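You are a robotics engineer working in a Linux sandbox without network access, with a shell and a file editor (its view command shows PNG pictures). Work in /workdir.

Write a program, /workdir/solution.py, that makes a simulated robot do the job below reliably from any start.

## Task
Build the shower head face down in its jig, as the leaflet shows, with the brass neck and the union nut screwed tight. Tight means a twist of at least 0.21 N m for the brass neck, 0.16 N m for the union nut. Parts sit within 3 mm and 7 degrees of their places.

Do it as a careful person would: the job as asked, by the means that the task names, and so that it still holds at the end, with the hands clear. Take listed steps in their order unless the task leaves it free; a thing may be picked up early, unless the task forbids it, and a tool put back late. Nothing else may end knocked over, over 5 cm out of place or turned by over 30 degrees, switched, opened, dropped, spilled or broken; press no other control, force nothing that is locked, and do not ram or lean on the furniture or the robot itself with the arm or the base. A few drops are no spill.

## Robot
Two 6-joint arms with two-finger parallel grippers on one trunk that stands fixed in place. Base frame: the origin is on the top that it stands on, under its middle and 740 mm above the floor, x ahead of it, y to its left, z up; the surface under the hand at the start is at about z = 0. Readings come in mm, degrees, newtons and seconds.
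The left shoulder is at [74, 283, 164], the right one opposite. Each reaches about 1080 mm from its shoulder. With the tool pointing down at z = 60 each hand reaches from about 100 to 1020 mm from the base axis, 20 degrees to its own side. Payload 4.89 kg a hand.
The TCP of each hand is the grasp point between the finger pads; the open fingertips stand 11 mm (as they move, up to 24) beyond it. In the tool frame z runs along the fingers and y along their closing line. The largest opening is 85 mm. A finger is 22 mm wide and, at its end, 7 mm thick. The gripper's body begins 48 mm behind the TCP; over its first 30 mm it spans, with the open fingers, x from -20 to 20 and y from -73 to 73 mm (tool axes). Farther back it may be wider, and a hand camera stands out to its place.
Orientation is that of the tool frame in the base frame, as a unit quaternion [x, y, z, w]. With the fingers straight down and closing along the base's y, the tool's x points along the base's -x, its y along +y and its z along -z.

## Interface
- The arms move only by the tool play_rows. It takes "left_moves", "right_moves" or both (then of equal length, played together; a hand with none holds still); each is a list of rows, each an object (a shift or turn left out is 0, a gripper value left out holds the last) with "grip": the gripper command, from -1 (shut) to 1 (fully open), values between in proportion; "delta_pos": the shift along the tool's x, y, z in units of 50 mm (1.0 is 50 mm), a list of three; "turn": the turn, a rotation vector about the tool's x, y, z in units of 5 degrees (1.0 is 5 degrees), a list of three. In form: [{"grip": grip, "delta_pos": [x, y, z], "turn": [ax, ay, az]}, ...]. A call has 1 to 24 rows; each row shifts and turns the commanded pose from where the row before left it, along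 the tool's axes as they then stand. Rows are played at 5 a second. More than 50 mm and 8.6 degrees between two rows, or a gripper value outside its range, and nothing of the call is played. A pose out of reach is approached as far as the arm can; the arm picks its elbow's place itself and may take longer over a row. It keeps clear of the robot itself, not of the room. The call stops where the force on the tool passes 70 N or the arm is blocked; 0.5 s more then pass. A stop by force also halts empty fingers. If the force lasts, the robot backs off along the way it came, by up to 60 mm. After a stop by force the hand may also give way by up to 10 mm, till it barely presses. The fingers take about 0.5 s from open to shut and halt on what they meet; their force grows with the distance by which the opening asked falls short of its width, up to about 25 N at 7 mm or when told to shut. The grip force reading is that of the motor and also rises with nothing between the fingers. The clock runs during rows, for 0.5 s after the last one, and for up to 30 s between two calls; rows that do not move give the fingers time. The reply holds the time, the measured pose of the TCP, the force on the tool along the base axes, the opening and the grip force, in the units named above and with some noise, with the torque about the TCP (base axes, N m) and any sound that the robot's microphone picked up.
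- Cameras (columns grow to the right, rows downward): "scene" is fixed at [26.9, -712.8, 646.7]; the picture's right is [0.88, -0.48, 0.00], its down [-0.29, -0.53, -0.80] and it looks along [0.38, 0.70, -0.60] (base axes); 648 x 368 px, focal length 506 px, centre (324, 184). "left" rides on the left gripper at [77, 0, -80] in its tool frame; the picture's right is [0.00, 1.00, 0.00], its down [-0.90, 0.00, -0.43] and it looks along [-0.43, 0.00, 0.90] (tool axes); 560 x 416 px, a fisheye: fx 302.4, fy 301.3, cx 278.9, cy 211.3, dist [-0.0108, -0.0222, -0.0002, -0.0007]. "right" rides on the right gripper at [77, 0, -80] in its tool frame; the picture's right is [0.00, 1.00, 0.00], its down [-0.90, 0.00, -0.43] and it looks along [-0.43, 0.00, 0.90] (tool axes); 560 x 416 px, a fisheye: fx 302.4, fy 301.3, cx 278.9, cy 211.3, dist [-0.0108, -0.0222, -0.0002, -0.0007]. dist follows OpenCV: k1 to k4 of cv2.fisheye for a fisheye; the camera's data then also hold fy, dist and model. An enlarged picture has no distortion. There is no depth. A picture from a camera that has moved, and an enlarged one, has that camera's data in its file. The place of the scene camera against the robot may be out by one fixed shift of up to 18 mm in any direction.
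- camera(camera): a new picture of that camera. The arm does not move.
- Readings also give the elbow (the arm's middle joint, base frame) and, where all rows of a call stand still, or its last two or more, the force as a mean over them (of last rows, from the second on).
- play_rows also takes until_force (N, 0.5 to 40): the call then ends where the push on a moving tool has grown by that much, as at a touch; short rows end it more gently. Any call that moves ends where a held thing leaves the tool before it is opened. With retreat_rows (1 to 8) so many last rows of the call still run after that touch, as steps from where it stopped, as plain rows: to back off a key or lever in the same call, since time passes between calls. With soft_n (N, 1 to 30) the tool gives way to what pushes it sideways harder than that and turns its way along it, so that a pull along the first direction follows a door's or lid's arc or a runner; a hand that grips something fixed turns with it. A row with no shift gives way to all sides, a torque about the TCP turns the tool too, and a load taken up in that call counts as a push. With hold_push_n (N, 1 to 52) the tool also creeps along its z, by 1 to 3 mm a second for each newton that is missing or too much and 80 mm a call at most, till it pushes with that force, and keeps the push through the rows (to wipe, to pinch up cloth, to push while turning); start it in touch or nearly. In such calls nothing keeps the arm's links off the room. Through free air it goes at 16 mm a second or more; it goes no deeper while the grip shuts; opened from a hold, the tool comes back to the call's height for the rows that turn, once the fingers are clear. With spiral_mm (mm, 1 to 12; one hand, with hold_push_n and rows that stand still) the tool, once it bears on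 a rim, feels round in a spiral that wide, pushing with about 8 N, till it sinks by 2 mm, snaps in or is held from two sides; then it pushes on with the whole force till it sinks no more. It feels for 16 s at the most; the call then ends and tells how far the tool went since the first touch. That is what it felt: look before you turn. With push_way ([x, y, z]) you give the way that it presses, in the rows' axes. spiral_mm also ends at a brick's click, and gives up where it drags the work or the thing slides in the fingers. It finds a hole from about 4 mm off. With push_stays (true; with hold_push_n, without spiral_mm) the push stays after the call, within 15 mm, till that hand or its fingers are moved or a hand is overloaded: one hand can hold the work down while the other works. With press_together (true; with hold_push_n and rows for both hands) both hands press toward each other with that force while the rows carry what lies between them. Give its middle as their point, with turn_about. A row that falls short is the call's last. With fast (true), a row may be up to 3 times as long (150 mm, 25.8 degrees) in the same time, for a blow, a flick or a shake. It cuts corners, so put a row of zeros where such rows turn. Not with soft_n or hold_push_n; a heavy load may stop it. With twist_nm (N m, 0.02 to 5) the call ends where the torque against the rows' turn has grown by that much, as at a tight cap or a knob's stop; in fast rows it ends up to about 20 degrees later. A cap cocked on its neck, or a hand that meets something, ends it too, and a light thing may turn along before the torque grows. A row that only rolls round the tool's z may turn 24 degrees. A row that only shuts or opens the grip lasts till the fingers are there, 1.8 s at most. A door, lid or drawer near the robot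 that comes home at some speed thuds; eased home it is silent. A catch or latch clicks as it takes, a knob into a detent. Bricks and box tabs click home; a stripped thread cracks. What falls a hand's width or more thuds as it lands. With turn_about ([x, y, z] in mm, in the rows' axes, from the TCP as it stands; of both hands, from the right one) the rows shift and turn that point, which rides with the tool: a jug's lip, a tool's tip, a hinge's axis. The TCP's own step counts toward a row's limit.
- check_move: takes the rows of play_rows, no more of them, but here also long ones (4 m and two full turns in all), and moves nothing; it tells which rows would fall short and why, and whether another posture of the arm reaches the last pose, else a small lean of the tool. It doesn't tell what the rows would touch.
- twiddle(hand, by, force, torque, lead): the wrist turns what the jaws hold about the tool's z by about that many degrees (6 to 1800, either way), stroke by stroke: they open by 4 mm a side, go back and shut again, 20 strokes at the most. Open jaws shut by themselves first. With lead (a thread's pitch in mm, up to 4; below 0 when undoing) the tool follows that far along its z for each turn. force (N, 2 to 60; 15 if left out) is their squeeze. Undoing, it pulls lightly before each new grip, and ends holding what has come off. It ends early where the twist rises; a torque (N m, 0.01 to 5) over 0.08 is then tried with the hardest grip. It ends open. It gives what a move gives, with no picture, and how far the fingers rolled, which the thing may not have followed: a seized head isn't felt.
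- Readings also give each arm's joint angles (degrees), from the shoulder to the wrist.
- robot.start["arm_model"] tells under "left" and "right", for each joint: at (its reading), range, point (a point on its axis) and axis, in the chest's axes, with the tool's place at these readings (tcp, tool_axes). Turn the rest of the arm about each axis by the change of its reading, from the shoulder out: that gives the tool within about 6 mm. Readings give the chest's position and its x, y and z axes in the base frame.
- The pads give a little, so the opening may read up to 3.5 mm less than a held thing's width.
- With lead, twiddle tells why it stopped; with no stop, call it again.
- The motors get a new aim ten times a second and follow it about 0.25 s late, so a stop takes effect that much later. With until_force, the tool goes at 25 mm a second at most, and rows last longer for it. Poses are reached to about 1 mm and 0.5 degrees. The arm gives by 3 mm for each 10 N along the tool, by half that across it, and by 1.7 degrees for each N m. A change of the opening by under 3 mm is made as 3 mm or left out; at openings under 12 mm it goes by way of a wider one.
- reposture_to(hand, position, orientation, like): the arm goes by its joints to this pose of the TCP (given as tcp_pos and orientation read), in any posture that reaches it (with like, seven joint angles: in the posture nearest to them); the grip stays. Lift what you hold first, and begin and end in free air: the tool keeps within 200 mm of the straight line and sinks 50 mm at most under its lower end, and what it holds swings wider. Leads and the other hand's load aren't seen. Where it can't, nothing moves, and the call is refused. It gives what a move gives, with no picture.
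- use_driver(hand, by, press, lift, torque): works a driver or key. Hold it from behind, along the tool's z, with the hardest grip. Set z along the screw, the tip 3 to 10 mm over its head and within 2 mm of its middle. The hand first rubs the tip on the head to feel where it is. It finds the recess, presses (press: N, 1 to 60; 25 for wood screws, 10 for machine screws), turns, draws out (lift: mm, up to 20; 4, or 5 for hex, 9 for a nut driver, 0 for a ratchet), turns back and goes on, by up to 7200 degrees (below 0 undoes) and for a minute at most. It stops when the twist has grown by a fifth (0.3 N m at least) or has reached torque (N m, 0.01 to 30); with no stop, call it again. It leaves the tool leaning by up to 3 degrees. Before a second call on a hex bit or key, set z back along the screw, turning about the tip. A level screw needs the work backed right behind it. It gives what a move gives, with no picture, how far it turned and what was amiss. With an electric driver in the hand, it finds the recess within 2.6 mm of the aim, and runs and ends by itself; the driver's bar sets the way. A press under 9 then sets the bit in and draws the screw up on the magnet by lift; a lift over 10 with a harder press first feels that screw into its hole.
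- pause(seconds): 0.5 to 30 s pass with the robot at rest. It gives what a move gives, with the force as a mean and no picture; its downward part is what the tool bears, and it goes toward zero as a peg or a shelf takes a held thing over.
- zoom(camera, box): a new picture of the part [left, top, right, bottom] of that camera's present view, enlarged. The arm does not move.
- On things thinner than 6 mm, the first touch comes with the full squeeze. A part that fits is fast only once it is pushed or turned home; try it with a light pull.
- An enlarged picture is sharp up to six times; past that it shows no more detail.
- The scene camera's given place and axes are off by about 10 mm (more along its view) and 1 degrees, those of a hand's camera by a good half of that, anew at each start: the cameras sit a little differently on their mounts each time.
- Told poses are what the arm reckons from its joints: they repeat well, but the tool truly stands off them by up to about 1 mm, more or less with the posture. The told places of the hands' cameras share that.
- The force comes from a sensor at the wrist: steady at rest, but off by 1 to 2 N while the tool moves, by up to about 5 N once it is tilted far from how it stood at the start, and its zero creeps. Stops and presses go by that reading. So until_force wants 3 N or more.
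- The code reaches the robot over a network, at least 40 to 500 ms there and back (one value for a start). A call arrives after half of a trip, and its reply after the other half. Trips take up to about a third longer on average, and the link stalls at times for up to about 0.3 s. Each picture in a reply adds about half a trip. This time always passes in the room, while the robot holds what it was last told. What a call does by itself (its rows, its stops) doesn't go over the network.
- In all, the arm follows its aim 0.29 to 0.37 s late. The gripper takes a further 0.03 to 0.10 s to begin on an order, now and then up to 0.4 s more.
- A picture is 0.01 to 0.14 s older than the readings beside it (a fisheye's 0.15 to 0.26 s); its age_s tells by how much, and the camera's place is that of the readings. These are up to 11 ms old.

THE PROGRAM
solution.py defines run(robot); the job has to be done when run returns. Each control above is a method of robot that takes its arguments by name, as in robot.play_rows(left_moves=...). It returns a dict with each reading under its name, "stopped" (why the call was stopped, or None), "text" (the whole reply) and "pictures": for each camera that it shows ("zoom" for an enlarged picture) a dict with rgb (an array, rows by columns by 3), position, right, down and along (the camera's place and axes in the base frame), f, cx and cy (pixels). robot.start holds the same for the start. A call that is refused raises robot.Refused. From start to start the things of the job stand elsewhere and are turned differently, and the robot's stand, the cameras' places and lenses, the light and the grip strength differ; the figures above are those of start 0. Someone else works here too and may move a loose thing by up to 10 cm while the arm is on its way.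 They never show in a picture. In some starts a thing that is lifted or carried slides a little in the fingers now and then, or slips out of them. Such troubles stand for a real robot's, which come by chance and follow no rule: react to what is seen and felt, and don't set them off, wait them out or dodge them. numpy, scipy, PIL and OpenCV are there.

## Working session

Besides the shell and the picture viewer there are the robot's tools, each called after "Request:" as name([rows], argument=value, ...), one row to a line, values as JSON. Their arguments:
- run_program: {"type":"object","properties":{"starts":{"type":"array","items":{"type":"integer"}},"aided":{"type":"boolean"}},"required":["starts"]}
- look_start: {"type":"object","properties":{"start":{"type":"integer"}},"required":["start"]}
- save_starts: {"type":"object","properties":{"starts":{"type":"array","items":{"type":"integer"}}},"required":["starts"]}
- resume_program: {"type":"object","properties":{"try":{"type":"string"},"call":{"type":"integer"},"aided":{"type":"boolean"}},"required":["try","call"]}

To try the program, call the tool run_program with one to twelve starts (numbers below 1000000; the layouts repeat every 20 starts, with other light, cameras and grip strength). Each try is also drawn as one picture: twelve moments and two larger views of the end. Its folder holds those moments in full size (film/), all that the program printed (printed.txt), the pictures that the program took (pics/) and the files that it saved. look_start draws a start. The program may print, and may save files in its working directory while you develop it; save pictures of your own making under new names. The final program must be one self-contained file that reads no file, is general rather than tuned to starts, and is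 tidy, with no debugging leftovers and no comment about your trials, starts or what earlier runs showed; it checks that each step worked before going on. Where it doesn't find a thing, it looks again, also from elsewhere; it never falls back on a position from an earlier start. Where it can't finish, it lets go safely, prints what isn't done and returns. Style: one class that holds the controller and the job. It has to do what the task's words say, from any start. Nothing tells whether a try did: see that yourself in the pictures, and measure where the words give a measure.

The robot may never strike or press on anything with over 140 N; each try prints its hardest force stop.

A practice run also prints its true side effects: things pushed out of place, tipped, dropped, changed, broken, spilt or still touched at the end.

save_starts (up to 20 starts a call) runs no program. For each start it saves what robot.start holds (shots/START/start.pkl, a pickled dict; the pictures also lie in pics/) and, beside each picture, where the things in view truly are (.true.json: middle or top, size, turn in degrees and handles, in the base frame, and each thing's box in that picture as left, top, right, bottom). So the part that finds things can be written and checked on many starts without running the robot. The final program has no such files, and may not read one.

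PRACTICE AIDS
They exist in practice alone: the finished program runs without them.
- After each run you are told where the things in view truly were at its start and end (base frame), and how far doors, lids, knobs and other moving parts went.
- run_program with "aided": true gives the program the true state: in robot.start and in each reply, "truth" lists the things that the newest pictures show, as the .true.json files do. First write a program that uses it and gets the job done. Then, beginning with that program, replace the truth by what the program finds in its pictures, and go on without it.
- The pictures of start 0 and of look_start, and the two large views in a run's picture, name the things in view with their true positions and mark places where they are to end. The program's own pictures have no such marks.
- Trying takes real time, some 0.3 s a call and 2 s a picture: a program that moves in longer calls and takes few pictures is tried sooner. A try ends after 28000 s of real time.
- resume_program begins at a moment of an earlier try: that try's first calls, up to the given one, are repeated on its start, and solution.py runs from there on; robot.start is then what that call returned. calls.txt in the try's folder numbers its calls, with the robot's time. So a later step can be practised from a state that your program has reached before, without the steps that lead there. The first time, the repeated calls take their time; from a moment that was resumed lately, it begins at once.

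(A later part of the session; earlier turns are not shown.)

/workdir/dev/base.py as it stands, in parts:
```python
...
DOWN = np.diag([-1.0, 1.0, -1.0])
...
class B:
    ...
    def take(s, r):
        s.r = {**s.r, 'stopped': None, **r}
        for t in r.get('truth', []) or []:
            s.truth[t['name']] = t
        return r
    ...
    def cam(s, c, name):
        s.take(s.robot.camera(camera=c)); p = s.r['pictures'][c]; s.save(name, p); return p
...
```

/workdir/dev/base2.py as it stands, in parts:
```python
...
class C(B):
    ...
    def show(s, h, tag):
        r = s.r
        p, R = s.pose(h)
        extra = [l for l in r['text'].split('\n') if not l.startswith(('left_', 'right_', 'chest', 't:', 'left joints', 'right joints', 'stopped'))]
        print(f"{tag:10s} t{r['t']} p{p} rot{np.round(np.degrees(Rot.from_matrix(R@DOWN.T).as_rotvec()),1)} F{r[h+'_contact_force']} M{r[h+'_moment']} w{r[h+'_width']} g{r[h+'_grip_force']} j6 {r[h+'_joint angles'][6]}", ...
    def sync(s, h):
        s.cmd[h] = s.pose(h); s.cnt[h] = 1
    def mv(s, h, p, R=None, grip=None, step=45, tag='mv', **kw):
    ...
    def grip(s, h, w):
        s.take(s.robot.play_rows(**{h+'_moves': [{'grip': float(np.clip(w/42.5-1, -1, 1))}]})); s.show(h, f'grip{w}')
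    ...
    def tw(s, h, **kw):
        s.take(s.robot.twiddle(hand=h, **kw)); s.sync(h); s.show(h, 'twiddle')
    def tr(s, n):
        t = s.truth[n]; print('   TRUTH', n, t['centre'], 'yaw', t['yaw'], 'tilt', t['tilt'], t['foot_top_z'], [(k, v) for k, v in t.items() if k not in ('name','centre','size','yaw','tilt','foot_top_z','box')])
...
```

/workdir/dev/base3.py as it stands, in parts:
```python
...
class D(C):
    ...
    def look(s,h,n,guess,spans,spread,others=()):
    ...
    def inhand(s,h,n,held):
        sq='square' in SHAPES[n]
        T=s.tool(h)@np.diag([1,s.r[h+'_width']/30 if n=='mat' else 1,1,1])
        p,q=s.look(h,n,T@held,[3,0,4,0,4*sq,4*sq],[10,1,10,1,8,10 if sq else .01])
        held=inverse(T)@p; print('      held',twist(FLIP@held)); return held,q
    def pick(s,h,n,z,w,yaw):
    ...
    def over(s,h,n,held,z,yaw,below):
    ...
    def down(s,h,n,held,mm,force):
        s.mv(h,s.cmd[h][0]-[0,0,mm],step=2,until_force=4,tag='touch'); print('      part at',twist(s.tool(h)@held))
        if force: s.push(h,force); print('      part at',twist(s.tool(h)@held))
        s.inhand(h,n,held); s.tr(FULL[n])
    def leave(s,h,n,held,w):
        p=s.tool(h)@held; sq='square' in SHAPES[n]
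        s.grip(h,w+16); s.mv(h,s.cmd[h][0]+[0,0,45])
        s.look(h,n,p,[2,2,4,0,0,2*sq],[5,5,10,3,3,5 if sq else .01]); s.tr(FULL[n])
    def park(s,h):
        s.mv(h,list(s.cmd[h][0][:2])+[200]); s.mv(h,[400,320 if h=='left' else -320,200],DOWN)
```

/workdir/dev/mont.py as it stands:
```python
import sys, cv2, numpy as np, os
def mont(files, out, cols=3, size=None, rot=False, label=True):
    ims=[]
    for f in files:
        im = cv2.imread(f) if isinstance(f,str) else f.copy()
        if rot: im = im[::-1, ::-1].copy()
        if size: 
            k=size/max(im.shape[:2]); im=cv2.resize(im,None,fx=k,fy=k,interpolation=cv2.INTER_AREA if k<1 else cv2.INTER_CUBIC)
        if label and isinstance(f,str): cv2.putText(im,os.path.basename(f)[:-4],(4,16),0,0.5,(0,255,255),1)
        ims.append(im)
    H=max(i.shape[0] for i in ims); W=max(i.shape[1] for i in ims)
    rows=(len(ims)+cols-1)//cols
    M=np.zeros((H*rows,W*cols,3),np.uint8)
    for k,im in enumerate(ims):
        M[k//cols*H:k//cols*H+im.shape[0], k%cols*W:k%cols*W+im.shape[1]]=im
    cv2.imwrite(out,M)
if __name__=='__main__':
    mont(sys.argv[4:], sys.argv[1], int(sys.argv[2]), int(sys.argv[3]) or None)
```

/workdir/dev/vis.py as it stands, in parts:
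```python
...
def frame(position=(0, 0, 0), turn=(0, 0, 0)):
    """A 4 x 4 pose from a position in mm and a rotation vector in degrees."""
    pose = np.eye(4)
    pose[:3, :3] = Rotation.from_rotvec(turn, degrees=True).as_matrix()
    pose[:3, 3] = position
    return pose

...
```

```bash
cd /workdir && grep -v '^mv' runs/012_start0/printed.txt | cut -c1-150 | sed -n 6,95p; python3 dev/mont.py tmp/m.png 4 480 runs/012_start0/0{09,10,11,12,17,18,19,20,21,25,26,27}_*.png; tail -3 runs/012_start0/calls.txt | cut -c1-200
```

```text
   look 3 plate [331.19  -0.31  29.08] [ 0.04 -0.25  0.08] q 0.80
      held [  0.04  -0.31 -35.22   0.04  -0.02   0.08]
   look 4 jig [330.42   0.05   0.11] [0.   0.07 0.09] q 0.97
      err [ 0.84 -0.17 -0.33  0.04 -0.32 -0.01]
      err [-0.06  0.24 -0.43  0.04 -0.32 -0.01]
      err [-0.26  0.04 -0.13  0.04 -0.32 -0.01]
      err [-0.25  0.14 -0.23  0.04 -0.32 -0.01]
touch      t23.4 p[329.9   0.4  47.2] rot[ 0.  -0.1  0. ] F[-0.1, 0.2, 0.5] M[-0.08, -0.02, 0.0] w18.0 g24.3 j6 41.7  5 (left hand): the force on the 
      part at [330.02   0.09  11.98   0.04  -0.14   0.08]
push8      t25.0 p[330.1   0.2  47.2] rot[ 0.  -0.2  0. ] F[-1.1, 0.5, 5.8] M[0.24, -0.04, 0.11] w18.0 g24.7 j6 41.8  
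      part at [330.29  -0.11  11.98   0.04  -0.25   0.08]
   look 5 plate [330.18  -0.18  11.89] [ 0.06  0.03 -0.04] q 0.80
      held [ -0.06  -0.38 -35.31   0.06   0.26  -0.04]
   TRUTH spray plate [330.0, 0.0, 31.0] yaw 90.0 tilt 0 [12.0, 51.0] []
grip34     t27.4 p[330.    0.2  47.2] rot[ 0.  -0.2  0. ] F[0.3, -0.5, 0.2] M[0.08, 0.03, 0.01] w34.0 g0.1 j6 41.7  
   look 6 plate [330.09  -0.01  12.11] [0.17 0.2  0.03] q 0.79
   TRUTH spray plate [330.0, 0.0, 31.0] yaw 90.0 tilt 0 [12.0, 51.0] []
   look 7 mat [ 396.37 -161.74    0.36] [-0.05  0.03  9.03] q 0.86
grip0      t39.0 p[ 395.7 -162.3   28.2] rot[0.  0.  8.9] F[0.3, 0.2, 0.0] M[-0.02, 0.04, -0.01] w27.9 g24.4 j6 10.1  
   look 8 mat [ 395.83 -162.8    26.47] [-0.05  0.71  9.  ] q 0.87
      held [ -0.92  -0.95 -27.23   0.     0.71   0.06]
   TRUTH nozzle mat [397.0, -162.0, 32.0] yaw 99.0 tilt 0 [25.0, 39.0] []
   look 9 mat [329.96  -0.17  62.26] [-0.3   0.02 -5.33] q 0.79
      held [ -1.01  -0.78 -27.03  -0.1    0.61  -5.22]
   look 10 jig [329.89  -0.91   0.06] [-0.   -0.06  0.2 ] q 0.86
      err [-0.59 -0.16 -0.3  -0.33  0.08  0.08]
      err [ 0.01  0.44  0.2  -0.33  0.08 -0.03]
      err [ 0.81  0.04 -0.1  -0.33  0.08 -0.03]
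      err [-0.4  -0.46  0.4  -0.33  0.08 -0.03]
      err [ 0.    0.44 -0.3  -0.33  0.08 -0.03]
      err [-0.7  -0.46  0.   -0.33  0.08 -0.03]
touch      t54.2 p[330.7  -0.6  42.8] rot[-0.1 -0.6  5.4] F[-0.4, 0.1, 0.8] M[0.06, -0.05, 0.0] w29.6 g24.7 j6 36.4  21 (right hand): the force on the
      part at [330.04  -1.51  15.76  -0.22   0.02   0.17]
push8      t55.9 p[330.8  -0.3  42.7] rot[-0.1 -0.7  5.5] F[-0.5, 0.0, 5.6] M[-0.17, 0.03, 0.01] w29.6 g24.5 j6 36.3  
      part at [330.2   -1.21  15.66  -0.21  -0.09   0.28]
   look 11 mat [330.55  -1.32  15.52] [-0.1   0.66  0.17] q 0.73
      held [ -0.67  -0.93 -27.18   0.05   1.35  -5.33]
   TRUTH nozzle mat [331.0, 0.0, 22.0] yaw 90.0 tilt 0 [15.0, 29.0] []
grip46     t58.2 p[330.7  -0.4  42.7] rot[-0.1 -0.6  5.5] F[0.2, -0.1, 0.1] M[0.02, 0.03, -0.01] w45.9 g0.1 j6 36.4  
   look 12 mat [330.69  -1.25  15.04] [-0.13  0.03  0.05] q 0.76
   TRUTH nozzle mat [331.0, 0.0, 22.0] yaw 90.0 tilt 0 [15.0, 29.0] []
   look 13 cover [460.27 299.27  -0.39] [  0.04  -0.01 -16.24] q 0.87
grip0      t69.7 p[459.7 298.9  30.5] rot[  0.    0.  -16.4] F[-0.9, 0.3, 0.8] M[0.02, -0.09, 0.06] w47.9 g24.5 j6 -18.3  
   look 14 cover [457.7  300.11  18.61] [ -0.48  -2.95 -17.51] q 0.31
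      held [ -2.23   0.49 -37.09  -0.06  -2.98  -1.08]
   TRUTH chrome cover [460.0, 298.0, 11.0] yaw 73.0 tilt 0 [0.0, 22.0] []
back       t72.6 p[459.7 298.6  45.5] rot[  0.    0.  -16.4] F[0.6, -0.4, 0.9] M[0.04, 0.04, 0.03] w0.0 g20.1 j6 -18.3  5 (left hand): the force on th
grip72     t73.9 p[459.6 298.6  45.4] rot[  0.    0.  -16.4] F[0.7, -0.3, 0.1] M[0.03, 0.1, 0.02] w72.8 g0.1 j6 -18.3  
   look 15 cover [463.22 306.58  -0.14] [  0.03   0.06 -16.8 ] q 0.87
grip0      t80.2 p[463.1 306.7  30.5] rot[  0.    0.  -16.9] F[-0.3, -0.2, -0.1] M[0.01, -0.07, 0.0] w47.9 g25.0 j6 -19.9  
   look 16 cover [463.41 306.72  25.29] [  0.     0.05 -16.77] q 0.79
      held [  0.35   0.24 -30.51  -0.01   0.05   0.25]
   TRUTH chrome cover [463.0, 307.0, 36.0] yaw 73.0 tilt 0 [25.0, 47.0] []
   look 17 cover [329.31  -1.15  62.88] [0.08 0.03 0.05] q 0.69
      held [ -0.39   0.05 -29.82   0.08   0.03   0.28]
   look 18 jig [330.36   0.19   0.16] [-0.    0.08  0.09] q 0.97
      err [ 0.94  0.19  0.02 -0.03 -0.17 -0.04]
      err [-0.36 -0.8  -0.28 -0.03 -0.17 -0.04]
      err [ 0.05  0.39  0.12 -0.03 -0.17 -0.04]
      err [-0.05  0.29 -0.38 -0.03 -0.17 -0.04]
touch      t93.7 p[331.    0.1  50.5] rot[ 0.  -0.1 -0.2] F[-0.1, -0.2, 0.0] M[0.04, -0.04, 0.02] w47.9 g24.9 j6 41.3  18 (left hand): the force on th
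      part at [330.67   0.15  20.68   0.08  -0.09   0.05]
push8      t95.4 p[331.    0.   50.5] rot[ 0.  -0.1 -0.2] F[-0.9, 0.9, 5.3] M[0.07, 0.03, 0.01] w47.9 g24.4 j6 41.3  
      part at [330.67   0.05  20.68   0.08  -0.09   0.05]
   look 19 cover [330.44  -0.17  20.29] [ 0.43  0.3  -0.48] q 0.61
      held [ -0.62  -0.17 -30.21   0.43   0.41  -0.25]
   TRUTH chrome cover [331.0, 0.0, 31.0] yaw 90.0 tilt 0 [20.0, 42.0] []
grip64     t97.2 p[331.    0.   50.5] rot[ 0.  -0.1 -0.2] F[0.0, -0.2, -0.3] M[0.03, 0.01, 0.02] w64.3 g0.0 j6 41.3  
   look 20 cover [330.44  -0.5   21.19] [-0.38  0.32 -0.36] q 0.58
   TRUTH chrome cover [331.0, 0.0, 31.0] yaw 90.0 tilt 0 [20.0, 42.0] []
   look 21 neck [ 343.12 -298.47    0.88] [-0.02 -0.01  0.  ] q 0.84
grip0      t107.6 p[ 343.2 -298.5   27.2] rot[ 0.  -0.2 -0.2] F[-0.3, -0.1, -0.1] M[-0.04, -0.03, 0.0] w32.0 g24.9 j6 -2.4  
   look 22 neck [ 341.88 -298.72   30.33] [-0.15 -0.87 -0.  ] q 0.10
      held [ -1.41  -0.23 -21.86  -0.15  -0.64   0.23]
   TRUTH brass neck [345.0, -312.0, 12.0] yaw 11.0 tilt 1 [0.0, 23.0] []
back       t109.1 p[ 343.3 -298.3   51.1] rot[ 0.  -0.2 -0.2] F[0.0, 0.3, -1.0] M[-0.04, -0.01, -0.02] w0.0 g19.1 j6 -2.4  1 (right hand): the held th
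grip56     t110.4 p[ 343.3 -298.3   51. ] rot[ 0.  -0.2 -0.2] F[-0.1, 0.3, -0.7] M[-0.03, -0.02, -0.01] w56.1 g0.1 j6 -2.4  
   look 23 neck [ 344.   -312.57    0.85] [-0.01  0.02 -0.  ] q 0.84
grip0      t116.6 p[ 344.5 -312.6   26.7] rot[0.  0.2 0. ] F[-0.4, 0.2, 0.2] M[-0.05, -0.12, -0.01] w31.3 g24.7 j6 -5.4  
   look 24 neck [ 344.32 -313.23   24.79] [ 0.04 -0.42  0.  ] q 0.61
      held [  0.03  -0.63 -27.11   0.04  -0.64   0.  ]
   TRUTH brass neck [344.0, -313.0, 36.0] yaw 11.0 tilt 0 [25.0, 48.0] []
   look 25 neck [328.51  -0.39  63.55] [-0.16  0.51  0.  ] q 0.86
      held [ -0.53  -0.84 -26.26  -0.05  -0.06   0.  ]
   look 26 jig [330.06  -1.11   0.19] [ 0.   -0.03  0.19] q 0.73
      err [-0.35  0.27 -0.54 -0.05 -0.03  0.27]
      err [-0.65  0.17 -0.04 -0.05 -0.03  0.27]
      err [ 0.53 -0.32 -0.45 -0.05 -0.03 -0.3 ]
      err [-0.66  0.18 -0.34 -0.05 -0.03 -0.19]
      err [ 0.24 -0.23 -0.05 -0.05 -0.03  0.39]
157 129.8 s play_rows
158 129.8 s camera
159 129.9 s zoom
```

View /workdir/tmp/m.png

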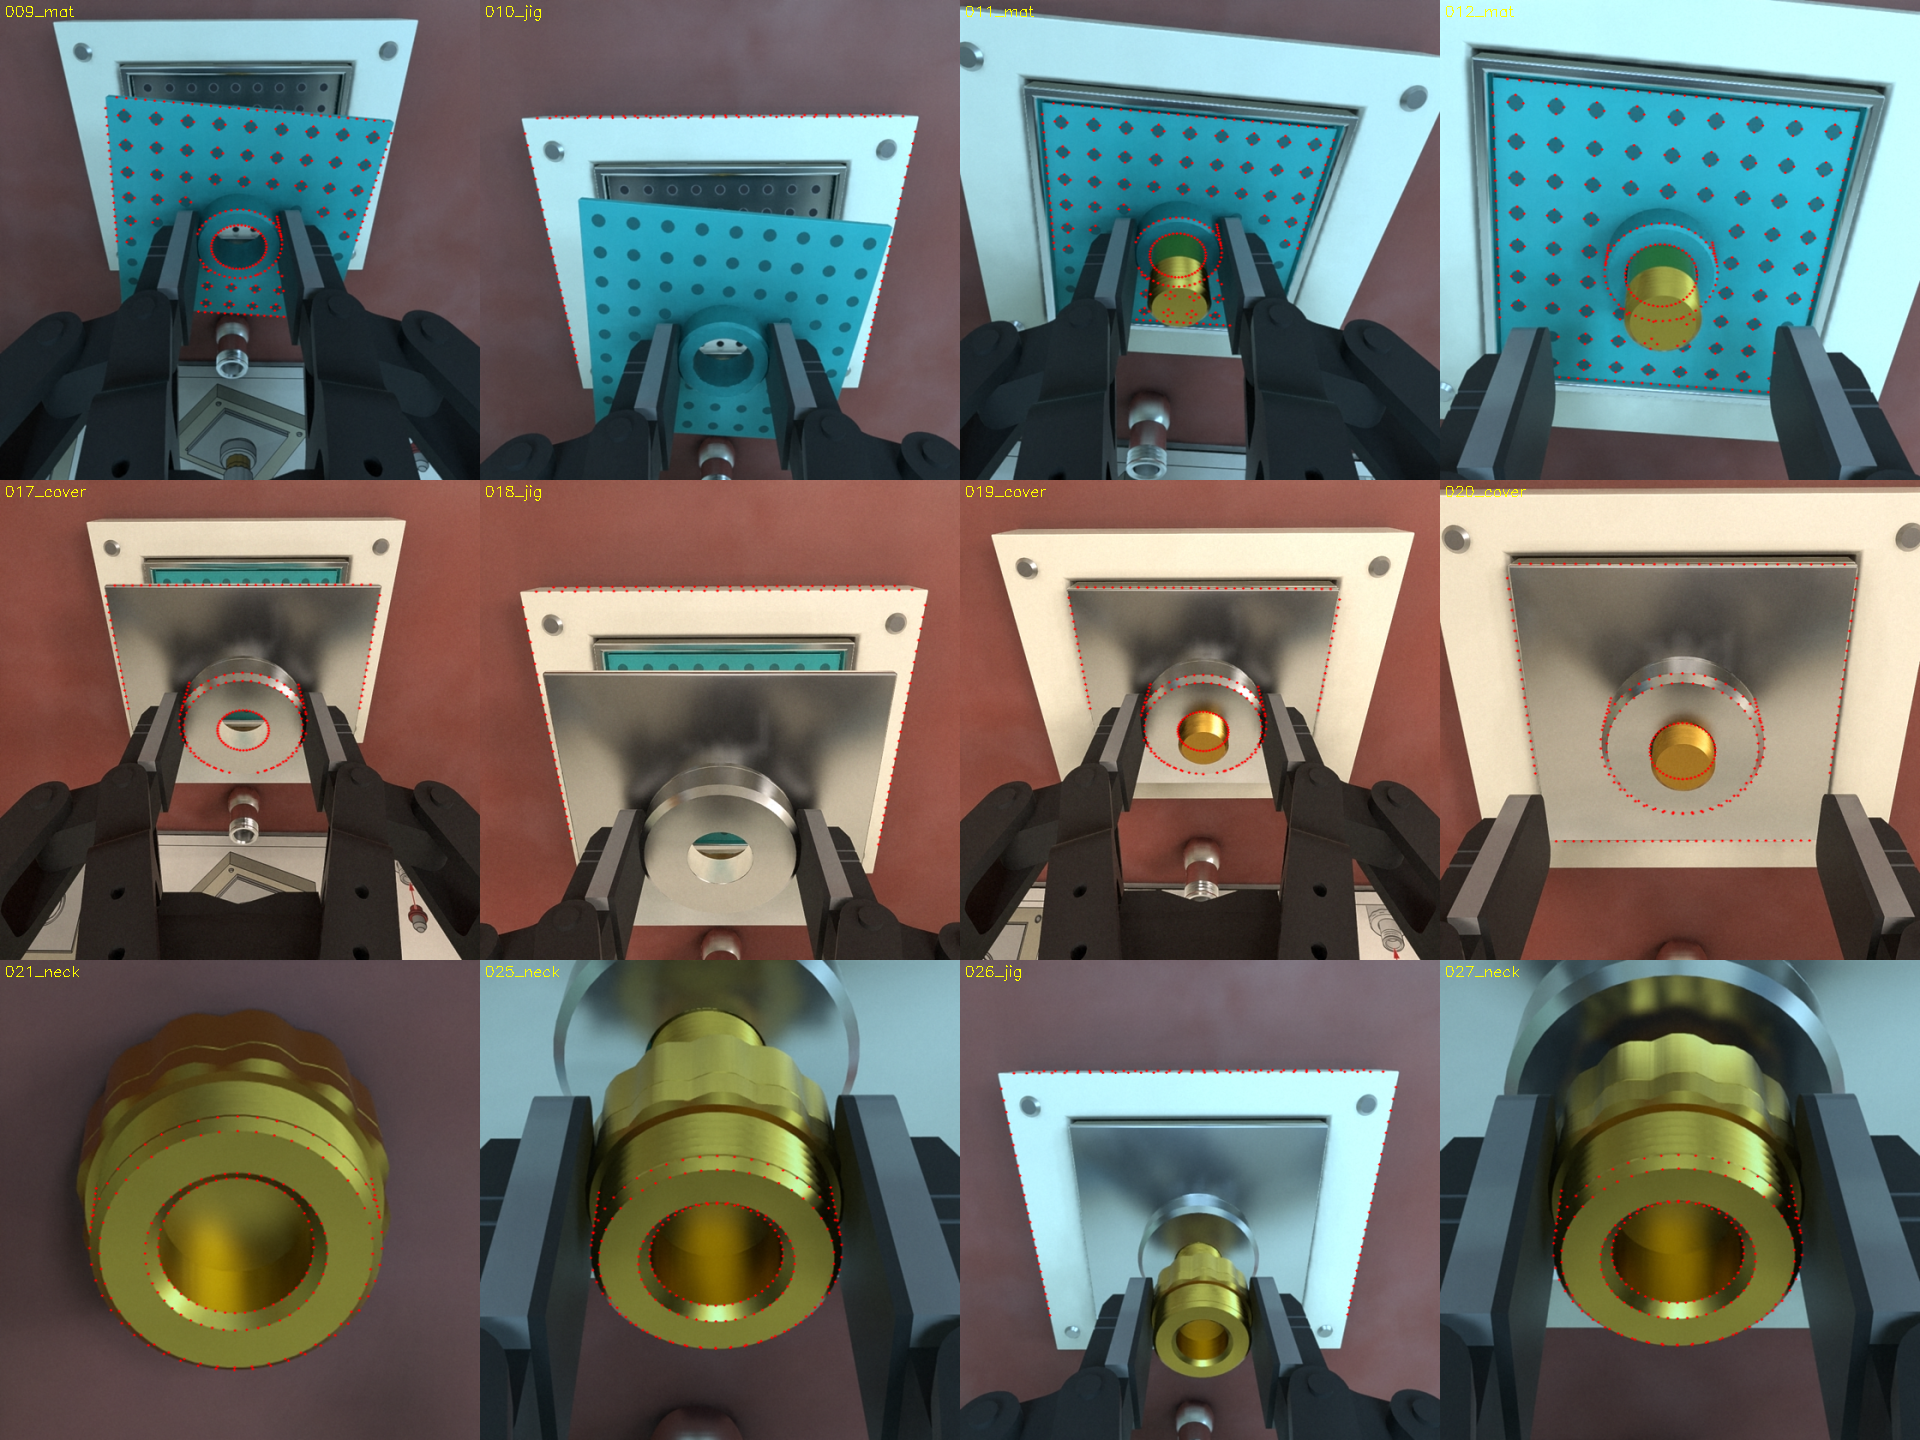

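```bash
cd /workdir
cat > dev/e9.py <<'E'
def run(robot):
    b = D(robot); h='right'
    b.take(robot.pause(seconds=.5)); b.sync(h); b.show(h,'start')
    for k in range(6):
        b.tw(h,by=240,force=20,torque=.3,lead=1.5)
        print(b.r['text'][-420:] if k==0 else '', b.r['stopped'])
        b.look(h,'neck',frame((330.2,-1.3,44)),[2,2,4,0,0,0],[3,3,10,3,3,.01]); b.tr('brass neck')
        if b.r['stopped']: break
E
cat dev/vis.py dev/base.py dev/base2.py dev/base3.py dev/e9.py > solution.py; sed -i 's/s.cmd = {h: s.pose(h) for h in (.left., .right.)}/s.take(robot.pause(seconds=.5)) if "left_tcp_pos" not in s.r else 0; s.cmd = {h: s.pose(h) for h in ("left", "right")}/' dev/base2.py;  cat dev/vis.py dev/base.py dev/base2.py dev/base3.py dev/e9.py > solution.py
```

```text
(no output)
```

Request:
resume_program(try="012_start0", call=157, aided=true)

```text
start 0: the program ran to its end; ended at 253 s after 19 calls; force stops 0; side effects: none; picture: runs/013_start0/film.png
truly, at the start (base frame, mm): spray plate middle [184.0, 130.0, 19.0], turned 105.0 degrees; nozzle mat middle [396.0, -161.0, 7.0], turned 99.0 degrees; chrome cover middle [460.0, 299.0, 11.0], turned 74.0 degrees; flow limiter middle [311.0, -238.0, 9.0], turned 122.0 degrees; swivel ball middle [469.0, -3.0, 17.0], turned 51.0 degrees; inlet strainer middle [281.0, -194.0, 10.0], turned -147.0 degrees; brass neck middle [344.0, -298.0, 12.0], turned 4.0 degrees; union nut middle [149.0, 12.0, 13.0], turned 142.0 degrees; shower head leaflet middle [607.0, -26.0, 133.0], turned -91.0 degrees
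truly, at the end (base frame, mm): spray plate middle [330.0, 0.0, 31.0], turned 91.0 degrees; nozzle mat middle [330.0, 0.0, 22.0], turned 91.0 degrees; chrome cover middle [330.0, 0.0, 31.0], turned 91.0 degrees; flow limiter middle [311.0, -238.0, 9.0], turned 122.0 degrees; swivel ball middle [469.0, -3.0, 17.0], turned 51.0 degrees; inlet strainer middle [281.0, -194.0, 10.0], turned -147.0 degrees; brass neck middle [330.0, 0.0, 53.0], turned 4.0 degrees; union nut middle [149.0, 12.0, 13.0], turned 142.0 degrees; shower head leaflet middle [607.0, -26.0, 133.0], turned -91.0 degrees
 -0.6  73.1] rot[0.  0.  0.5] F[-1.6, -0.3, 5.6] M[-0.14, -0.05, -0.01] w31.3 g24.6 j6 41.1  
twiddle    t148.9 p[330.2   0.2  72.9] rot[ -0.1   0.  -59.7] F[-0.6, 0.3, -0.3] M[-0.03, -0.1, -0.02] w47.9 g0.1 j6 101.4  ['fingers rolled: 240.0', 'strokes: 3']
tation: [0.498, 0.867, -0.001, 0.0]
right_contact_force: [-0.6, 0.3, -0.3]
right_mean force: [-0.73, 0.14, -0.67]
right_moment: [-0.03, -0.1, -0.02]
right_width: 47.9
right_grip_force: 0.1
right_joint angles: [41.7, 12.5, 0.0, 119.9, 132.2, 90.0, 101.4]
right_elbow: [123.9, -353.9, 578.9]
chest position: [0.0, 0.0, 163.9]
chest axes: [[1.0, 0.0, 0.0], [0.0, 1.0, 0.0], [0.0, 0.0, 1.0]]
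fingers rolled: 240.0
strokes: 3 None
   look 1 neck [330.21  -0.18  46.04] [ 0.03  0.09 -0.  ] q 0.83
   TRUTH brass neck [330.0, 0.0, 57.0] yaw 132.0 tilt 0 [46.0, 69.0] []
twiddle    t176.3 p[330.3  -0.2  71.9] rot[ 0.4  0.1 60.2] F[-0.3, 0.3, -0.5] M[-0.04, -0.05, -0.02] w47.9 g0.0 j6 -18.7  ['fingers rolled: 240.0', 'strokes: 3']
 None
   look 2 neck [329.91  -1.38  44.69] [-0.03  0.05  0.  ] q 0.78
   TRUTH brass neck [330.0, 0.0, 56.0] yaw -108.0 tilt 0 [44.0, 67.0] []
twiddle    t195.6 p[329.6   0.   71. ] rot[0.5 0.1 0.1] F[-0.5, 0.4, -0.6] M[-0.05, -0.06, -0.03] w47.9 g0.0 j6 41.4  ['fingers rolled: 240.0', 'strokes: 3']
 None
   look 3 neck [329.67  -0.59  43.86] [-0.05  0.05 -0.  ] q 0.84
   TRUTH brass neck [330.0, 0.0, 55.0] yaw 12.0 tilt 0 [44.0, 67.0] []
twiddle    t213.7 p[329.3  -0.3  70.1] rot[  0.8   0.5 -59.8] F[0.1, -0.2, -0.5] M[0.04, 0.03, -0.03] w47.9 g0.0 j6 101.2  ['fingers rolled: 240.0', 'strokes: 3']
 None
   look 4 neck [328.75  -0.2   43.02] [0.03 0.12 0.  ] q 0.82
   TRUTH brass neck [329.0, 0.0, 54.0] yaw 133.0 tilt 0 [43.0, 66.0] []
twiddle    t238.8 p[328.7  -1.3  70.4] rot[ 0.7  0.1 42.6] F[-0.6, -0.2, -1.0] M[0.03, -0.08, -0.02] w47.9 g0.0 j6 -1.3 he wrist rose to the torque asked for ['fingers rolled: 125.0', 'strokes: 3']
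 the twist at the wrist rose to the torque asked for
   look 5 neck [329.45  -1.53  42.22] [-0.06  0.06 -0.  ] q 0.80
   TRUTH brass neck [330.0, 0.0, 53.0] yaw 4.0 tilt 0 [42.0, 65.0] []
twiddle    t252.4 p[328.4  -0.8  70.5] rot[ 0.5  0.  14.9] F[-0.8, 0.0, -0.5] M[0.01, -0.12, -0.03] w47.9 g0.0 j6 26.6 he wrist rose to the torque asked for ['fingers rolled: 21.0', 'strokes: 2']
 the twist at the wrist rose to the torque asked for
   look 6 neck [329.31  -0.74  42.49] [-0.06  0.04  0.  ] q 0.85
   TRUTH brass neck [330.0, 0.0, 53.0] yaw 4.0 tilt 0 [42.0, 65.0] []
```

```bash
cd /workdir && cat runs/013_start0/calls.txt | tail -8; cat > dev/e9.py <<'E'
def run(robot):
    b = D(robot); h='right'
    b.take(robot.pause(seconds=.5)); b.sync(h); b.show(h,'start')
    b.grip(h,0)
    for k in range(14):
        b.take(robot.play_rows(right_moves=[{'turn':[0,0,.2 if k<8 else .6]},{},{}])); b.show(h,'roll')
    b.cam(h,'x'); b.tr('brass neck'); b.tr('spray plate')
    for t in (.45,.7,1.2):
        b.tw(h,by=90,force=20,torque=t,lead=1.5); print(b.r['stopped'], [ (k,v) for k,v in b.r.items() if 'sound' in k or 'heard' in k])
        b.cam(h,'x'); b.tr('brass neck'); b.tr('spray plate')
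E
cat dev/vis.py dev/base.py dev/base2.py dev/base3.py dev/e9.py > solution.py
```

```text
169 213.7 s camera
170 213.8 s zoom
171 238.8 s twiddle
172 238.8 s camera
173 238.9 s zoom
174 252.4 s twiddle
175 252.5 s camera
176 252.6 s zoom
```

Request:
resume_program(try="013_start0", call=171, aided=true)

```text
start 0: the program ran to its end; ended at 303 s after 23 calls; force stops 0; side effects: none; picture: runs/014_start0/film.png
truly, at the start (base frame, mm): spray plate middle [184.0, 130.0, 19.0], turned 105.0 degrees; nozzle mat middle [396.0, -161.0, 7.0], turned 99.0 degrees; chrome cover middle [460.0, 299.0, 11.0], turned 74.0 degrees; flow limiter middle [311.0, -238.0, 9.0], turned 122.0 degrees; swivel ball middle [469.0, -3.0, 17.0], turned 51.0 degrees; inlet strainer middle [281.0, -194.0, 10.0], turned -147.0 degrees; brass neck middle [344.0, -298.0, 12.0], turned 4.0 degrees; union nut middle [149.0, 12.0, 13.0], turned 142.0 degrees; shower head leaflet middle [607.0, -26.0, 133.0], turned -91.0 degrees
truly, at the end (base frame, mm): spray plate middle [330.0, 0.0, 31.0], turned 89.0 degrees; chrome cover middle [330.0, 0.0, 31.0], turned 89.0 degrees; flow limiter middle [311.0, -238.0, 9.0], turned 122.0 degrees; swivel ball middle [469.0, -3.0, 17.0], turned 51.0 degrees; inlet strainer middle [281.0, -194.0, 10.0], turned -147.0 degrees; brass neck middle [330.0, 0.0, 53.0], turned 1.0 degrees; union nut middle [149.0, 12.0, 13.0], turned 142.0 degrees; shower head leaflet middle [607.0, -26.0, 133.0], turned -91.0 degrees
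.4] rot[ 0.5  0.1 40.1] F[0.0, -0.1, -0.4] M[-0.03, -0.07, 0.25] w31.6 g24.5 j6 1.3  
roll       t245.8 p[329.   -1.1  70.4] rot[ 0.5  0.  39. ] F[0.2, -0.3, -0.7] M[0.08, -0.03, 0.26] w31.6 g24.6 j6 2.4  
roll       t247.1 p[329.   -1.1  70.4] rot[ 0.6  0.  37.9] F[0.2, -0.3, -0.5] M[0.03, -0.04, 0.27] w31.6 g25.0 j6 3.4  
roll       t248.3 p[329.   -1.1  70.4] rot[ 0.6  0.  37.1] F[0.2, 0.1, -0.6] M[0.03, 0.02, 0.25] w32.0 g24.1 j6 4.4  
roll       t249.6 p[328.9  -1.   70.4] rot[ 0.6  0.  36. ] F[-0.2, 0.0, -0.1] M[-0.09, -0.08, 0.25] w32.0 g24.7 j6 5.5  
roll       t250.8 p[328.9  -1.   70.3] rot[ 0.5  0.  35.2] F[0.0, 0.4, -0.3] M[-0.05, -0.01, 0.27] w32.0 g24.7 j6 6.4  
roll       t252.1 p[328.8  -1.   70.3] rot[ 0.5 -0.1 32.2] F[-0.4, 0.0, -0.4] M[-0.06, -0.04, 0.21] w32.0 g25.0 j6 9.3  
roll       t253.3 p[328.8  -1.   70.3] rot[ 0.6  0.1 29. ] F[-0.2, -0.1, -1.0] M[0.03, -0.02, 0.22] w32.0 g24.6 j6 12.4  
roll       t254.6 p[328.7  -1.   70.3] rot[ 0.6  0.1 26.1] F[-0.3, 0.6, -0.8] M[-0.02, -0.04, 0.19] w32.0 g25.4 j6 15.4  
roll       t255.8 p[328.7  -0.9  70.3] rot[ 0.6  0.1 23. ] F[-0.3, -0.1, -0.5] M[0.02, 0.01, 0.12] w32.0 g25.0 j6 18.5  
roll       t257.1 p[328.6  -0.8  70.3] rot[ 0.6  0.1 19.9] F[-0.6, 0.0, -0.3] M[0.05, -0.02, 0.08] w31.6 g24.4 j6 21.6  
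roll       t258.4 p[328.8  -0.7  70.3] rot[ 0.6  0.2 16.8] F[-0.4, 0.5, -0.6] M[-0.01, -0.05, 0.13] w31.6 g24.7 j6 24.6  
   TRUTH brass neck [330.0, 0.0, 53.0] yaw 2.0 tilt 0 [42.0, 65.0] []
   TRUTH spray plate [330.0, 0.0, 31.0] yaw 89.0 tilt 0 [12.0, 51.0] []
twiddle    t267.2 p[329.2   1.1  70.3] rot[  0.5   0.5 -73.1] F[-0.7, -0.2, -1.2] M[0.04, -0.1, -0.04] w47.6 g0.1 j6 114.7  ['fingers rolled: 90.0', 'strokes: 2']
None []
   TRUTH brass neck [330.0, 0.0, 53.0] yaw 2.0 tilt 0 [42.0, 65.0] []
   TRUTH spray plate [330.0, 0.0, 31.0] yaw 89.0 tilt 0 [12.0, 51.0] []
twiddle    t281.3 p[329.8  -1.3  70. ] rot[   0.1    0.9 -102.8] F[-0.1, 0.6, -0.9] M[-0.08, -0.02, -0.02] w47.6 g0.0 j6 144.0  ['fingers rolled: 90.0', 'strokes: 2']
None []
   TRUTH brass neck [330.0, 0.0, 53.0] yaw 2.0 tilt 0 [42.0, 65.0] []
   TRUTH spray plate [330.0, 0.0, 31.0] yaw 89.0 tilt 0 [12.0, 51.0] []
twiddle    t303.0 p[330.   -0.3  70.3] rot[  0.4   0.7 -72.5] F[-0.9, 0.3, -1.0] M[-0.03, -0.13, -0.03] w47.9 g0.1 j6 113.7  ['fingers rolled: 90.0', 'strokes: 2']
None []
   TRUTH brass neck [330.0, 0.0, 53.0] yaw 1.0 tilt 0 [42.0, 65.0] []
   TRUTH spray plate [330.0, 0.0, 31.0] yaw 89.0 tilt 0 [12.0, 51.0] []
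```

```bash
cd /workdir
cat > dev/e9.py <<'E'
def run(robot):
    b = D(robot); h='right'
    b.take(robot.pause(seconds=.5)); b.sync(h)
    b.mv(h,b.cmd[h][0]+[0,0,60]); b.mv(h,[330,-100,150],DOWN)
    for h,n,z,w,yaw,enter,depth,below in [('right','limiter',34.5,14,0,65,16,('neck',42)),('right','ball',41,21,0,73,16,('limiter',56)),('left','nut',27,38,-90,98,46,('ball',64))]:
        if h=='left': b.park('right')
        held=b.pick(h,n,z,w,yaw)
        held=b.over(h,n,held,enter,0,below)
        b.down(h,n,held,depth,15 if n=='limiter' else 5)
        if n!='nut': b.leave(h,n,held,w)
    for k in range(6):
        b.tw(h,by=360,force=20,torque=.22,lead=1.5)
        b.look(h,'nut',frame((330.2,0,b.r[h+'_tcp_pos'][2]-27)),[2,2,4,0,0,0],[3,3,10,3,3,.01]); b.tr('union nut'); b.tr('swivel ball')
        if b.r['stopped']: break
    b.mv(h,b.cmd[h][0]+[0,0,60]); b.park(h)
    h,n='right','strainer'
    held=b.pick(h,n,35,14,0)
    held=b.over(h,n,held,98,0,('ball',64))
    b.down(h,n,held,14,15); b.leave(h,n,held,14)
E
cat dev/vis.py dev/base.py dev/base2.py dev/base3.py dev/e9.py > solution.py
```

```text
(no output)
```

Request:
resume_program(try="013_start0", call=171, aided=true)

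```text
start 0: the program crashed; ended at 284 s after 59 calls; force stops 0; side effects: none; picture: runs/015_start0/film.png
truly, at the start (base frame, mm): spray plate middle [184.0, 130.0, 19.0], turned 105.0 degrees; nozzle mat middle [396.0, -161.0, 7.0], turned 99.0 degrees; chrome cover middle [460.0, 299.0, 11.0], turned 74.0 degrees; flow limiter middle [311.0, -238.0, 9.0], turned 122.0 degrees; swivel ball middle [469.0, -3.0, 17.0], turned 51.0 degrees; inlet strainer middle [281.0, -194.0, 10.0], turned -147.0 degrees; brass neck middle [344.0, -298.0, 12.0], turned 4.0 degrees; union nut middle [149.0, 12.0, 13.0], turned 142.0 degrees; shower head leaflet middle [607.0, -26.0, 133.0], turned -91.0 degrees
truly, at the end (base frame, mm): spray plate middle [330.0, 0.0, 31.0], turned 91.0 degrees; chrome cover middle [330.0, 0.0, 31.0], turned 91.0 degrees; flow limiter middle [312.0, -242.0, 9.0], turned 122.0 degrees; swivel ball middle [469.0, -3.0, 17.0], turned 51.0 degrees; inlet strainer middle [281.0, -194.0, 10.0], turned -147.0 degrees; brass neck middle [330.0, 0.0, 53.0], turned 4.0 degrees; union nut middle [149.0, 12.0, 13.0], turned 142.0 degrees; shower head leaflet middle [607.0, -26.0, 133.0], turned -91.0 degrees
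, -0.08, -0.03] w13.6 g24.8 j6 9.8  
   look 6 limiter [ 311.22 -241.18   25.43] [ 0.03 -0.06 -0.  ] q 0.21
      held [  0.19  -0.44 -34.77  -0.08  -0.17   0.11]
   TRUTH flow limiter [311.0, -241.0, 34.0] yaw 122.0 tilt 0 [25.0, 42.0] []
back       t272.8 p[ 311.3 -241.1   34.7] rot[ 0.1  0.1 -0.1] F[-3.1, 0.1, 7.1] M[-0.04, -0.03, -0.01] w13.6 g25.0 j6 9.8  8 (right hand): the force on the tool changed by as much as was asked; the commanded pose now lies on the row's lin 
grip38     t273.8 p[ 311.3 -241.1   34.7] rot[ 0.1  0.1 -0.1] F[-0.2, 0.1, -0.9] M[-0.02, -0.02, -0.02] w37.7 g0.0 j6 9.8  
mv         t275.2 p[ 310.8 -240.1  149.9] rot[ 0.1  0.  -0.1] F[-0.2, 0.4, -1.2] M[-0.05, -0.03, -0.01] w37.7 g0.1 j6 10.0  
mv         t276.0 p[ 311.8 -240.5  149.8] rot[ 0.1  0.1 -0.1] F[0.1, 0.1, -1.0] M[-0.01, 0.02, -0.02] w37.7 g0.1 j6 9.8  
mv         t277.1 p[ 312.3 -241.5   84.8] rot[-0.2 -0.2  0.3] F[0.1, 0.0, -0.7] M[0.02, -0.01, -0.01] w37.7 g0.0 j6 9.4  
   look 7 limiter [ 311.5  -241.49    0.22] [-0.02  0.14  0.  ] q 0.80
mv         t278.5 p[ 311.4 -241.8   35.1] rot[-0.3  0.1  0.2] F[-0.4, -0.1, -0.7] M[0.02, -0.06, -0.02] w37.7 g0.0 j6 9.6  
grip0      t279.7 p[ 311.4 -241.8   35.1] rot[-0.3  0.1  0.3] F[-0.3, 0.2, -0.5] M[-0.03, -0.03, -0.03] w13.6 g24.8 j6 9.5  
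mv         t280.6 p[ 311.6 -241.8   60. ] rot[-0.3  0.1  0.3] F[-0.2, 0.1, -1.4] M[-0.01, -0.02, -0.03] w13.6 g25.3 j6 9.5  
   look 8 limiter [ 314.79 -241.3    21.24] [ 0.91 -0.09 -0.  ] q 0.18
      held [  3.27   0.71 -38.75   1.26  -0.21  -0.34]
   TRUTH flow limiter [312.0, -242.0, 33.0] yaw 122.0 tilt 0 [25.0, 42.0] []
back       t283.2 p[ 311.6 -241.8   34.8] rot[-0.3  0.1  0.3] F[-2.4, -0.4, 5.8] M[0.02, -0.02, -0.02] w13.6 g24.3 j6 9.5  8 (right hand): the force on the tool changed by as much as was asked; the commanded pose now lies on the row's lin 
grip38     t284.2 p[ 311.6 -241.8   34.8] rot[-0.3  0.1  0.3] F[0.0, -0.1, -0.7] M[0.02, 0.0, -0.01] w37.7 g0.0 j6 9.5  
Traceback (most recent call last):
  File "solution.py", line 419, in run
    held=b.over(h,n,held,enter,0,below)
  File "solution.py", line 386, in over
    s.mv(h,list(s.cmd[h][0][:2])+[z+held[2,3]+25])
                                    ~~~~^^^^^
TypeError: 'NoneType' object is not subscriptable
```

```bash
cd /workdir && python3 dev/mont.py tmp/m.png 4 480 runs/015_start0/00[1-4]_*.png
```

```text
(no output)
```

View /workdir/tmp/m.png

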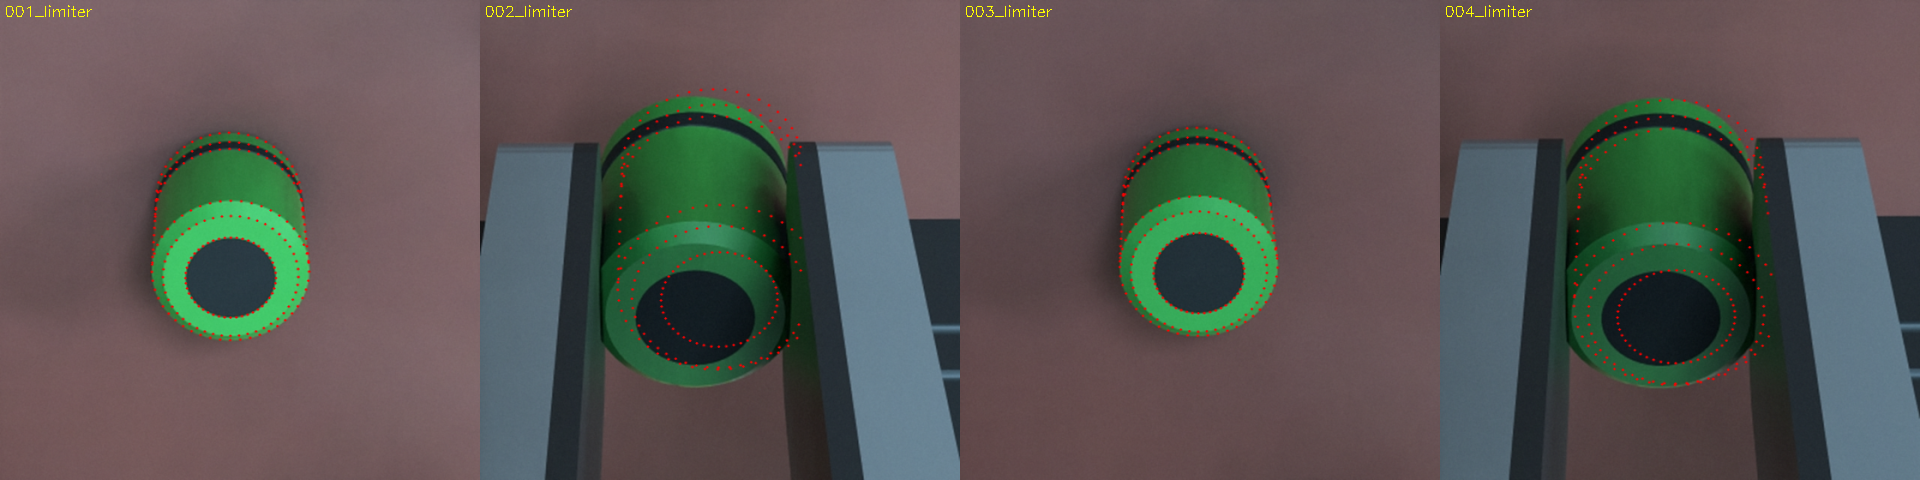

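```bash
cd /workdir && sed -i 's/T@held,\[3,0,4,0,4\*sq,4\*sq\]/T@held,[3,1.5*(not sq),4,0,4*sq,4*sq]/' dev/base3.py && cat dev/vis.py dev/base.py dev/base2.py dev/base3.py dev/e9.py > solution.py
```

```text
(no output)
```

Request:
resume_program(try="013_start0", call=171, aided=true)

```text
start 0: the program ran to its end; ended at 472 s after 161 calls; force stops 0; side effects: none; picture: runs/016_start0/film.png
truly, at the start (base frame, mm): spray plate middle [184.0, 130.0, 19.0], turned 105.0 degrees; nozzle mat middle [396.0, -161.0, 7.0], turned 99.0 degrees; chrome cover middle [460.0, 299.0, 11.0], turned 74.0 degrees; flow limiter middle [311.0, -238.0, 9.0], turned 122.0 degrees; swivel ball middle [469.0, -3.0, 17.0], turned 51.0 degrees; inlet strainer middle [281.0, -194.0, 10.0], turned -147.0 degrees; brass neck middle [344.0, -298.0, 12.0], turned 4.0 degrees; union nut middle [149.0, 12.0, 13.0], turned 142.0 degrees; shower head leaflet middle [607.0, -26.0, 133.0], turned -91.0 degrees
truly, at the end (base frame, mm): spray plate middle [330.0, 0.0, 31.0], turned 91.0 degrees; chrome cover middle [330.0, 0.0, 31.0], turned 90.0 degrees; flow limiter middle [330.0, 0.0, 64.0], turned 116.0 degrees; swivel ball middle [436.0, -18.0, 12.0], turned -83.0 degrees; inlet strainer middle [330.0, 0.0, 83.0], turned -146.0 degrees; brass neck middle [330.0, 0.0, 53.0], turned -2.0 degrees; union nut middle [330.0, 0.0, 70.0], turned -132.0 degrees; shower head leaflet middle [607.0, -26.0, 133.0], turned -91.0 degrees
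1 -195.07    0.07] [-0.01 -0.06  0.  ] q 0.83
mv         t453.7 p[ 280.5 -194.8   34.5] rot[ 0.1 -0.1 -0.1] F[-0.7, 0.2, -0.8] M[-0.02, -0.1, -0.02] w36.7 g0.0 j6 20.6  
grip0      t454.8 p[ 280.5 -194.8   34.6] rot[ 0.1 -0.2 -0.1] F[-0.7, 0.2, -1.0] M[-0.03, -0.1, -0.02] w13.3 g24.5 j6 20.6  
mv         t455.6 p[ 280.2 -194.8   59.7] rot[ 0.1 -0.1 -0.1] F[-0.8, 0.1, -1.7] M[-0.01, -0.11, -0.03] w13.3 g25.2 j6 20.5  
   look 28 strainer [ 281.36 -195.52   24.49] [-0.61  0.04  0.  ] q 0.54
      held [  1.09  -0.79 -35.21  -0.72   0.15   0.12]
   TRUTH inlet strainer [281.0, -195.0, 35.0] yaw -147.0 tilt 0 [25.0, 45.0] []
mv         t457.2 p[ 280.6 -194.5  158.1] rot[ 0.1 -0.2 -0.1] F[-0.4, 0.6, -1.5] M[-0.08, -0.06, -0.03] w13.3 g24.7 j6 20.6  
mv         t459.0 p[328.6   0.5 157.8] rot[ 0.5 -0.2 -0.1] F[-0.5, 0.3, -1.5] M[-0.03, -0.08, -0.01] w13.3 g24.5 j6 41.9  
mv         t459.9 p[329.1  -0.2 144.9] rot[ 0.7 -0.3 -0.2] F[-0.6, -0.1, -1.1] M[0.02, -0.08, -0.01] w13.3 g25.0 j6 41.8  
   look 29 strainer [329.95  -0.76 109.71] [ 0.44 -0.1  -0.11] q 0.53
      held [  0.64  -0.98 -35.19  -0.25   0.24   0.11]
   look 30 jig [329.51  -1.2    0.12] [-0.03 -0.15  0.21] q 0.79
   look 31 ball [331.25   0.19  64.06] [-0.1  -0.15  0.21] q 0.15
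      err [-0.01  0.44 -0.2  -0.1  -0.07 -0.33]
      err [-0.78 -0.45  0.2  -0.1   0.04  0.36]
      err [ 0.89  0.14  0.39 -0.1  -0.07  0.24]
      err [ 0.08  0.64 -0.6  -0.1  -0.07 -0.21]
      err [-0.43 -0.26 -0.1  -0.1  -0.07 -0.33]
      err [ 0.37 -0.95 -0.61 -0.1  -0.07  0.24]
touch      t468.0 p[329.   -0.2 120.5] rot[ 0.1 -0.5  0.3] F[-0.7, 0.6, -1.3] M[-0.08, -0.09, -0.02] w13.3 g25.0 j6 41.5  
      part at [329.93  -1.1   85.31  -0.13  -0.22   0.46]
push15     t469.6 p[329.3  -0.  106.9] rot[ 0.2 -0.8  0.3] F[-0.6, -1.1, 17.4] M[-0.14, -0.14, -0.02] w13.3 g24.9 j6 41.6  
      part at [330.44  -0.83  71.72  -0.02  -0.56   0.46]
   look 32 strainer [329.87  -0.92  71.97] [-0.08  0.32  0.46] q 0.44
      held [  0.07  -1.06 -34.93  -0.3    1.12   0.11]
   TRUTH inlet strainer [330.0, 0.0, 83.0] yaw -146.0 tilt 0 [73.0, 93.0] []
grip30     t471.4 p[329.2  -0.1 106.9] rot[ 0.2 -0.8  0.3] F[-0.6, 0.7, -0.9] M[-0.1, -0.09, -0.01] w30.3 g0.1 j6 41.6  
mv         t472.3 p[328.9  -0.2 145.1] rot[ 0.5 -0.3  0.3] F[-0.6, 0.2, -1.7] M[-0.02, -0.09, -0.03] w30.3 g0.0 j6 41.4  
   look 33 strainer [329.37  -1.08  73.34] [-0.15  0.07  0.46] q 0.73
   TRUTH inlet strainer [330.0, 0.0, 83.0] yaw -146.0 tilt 0 [73.0, 93.0] []
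```

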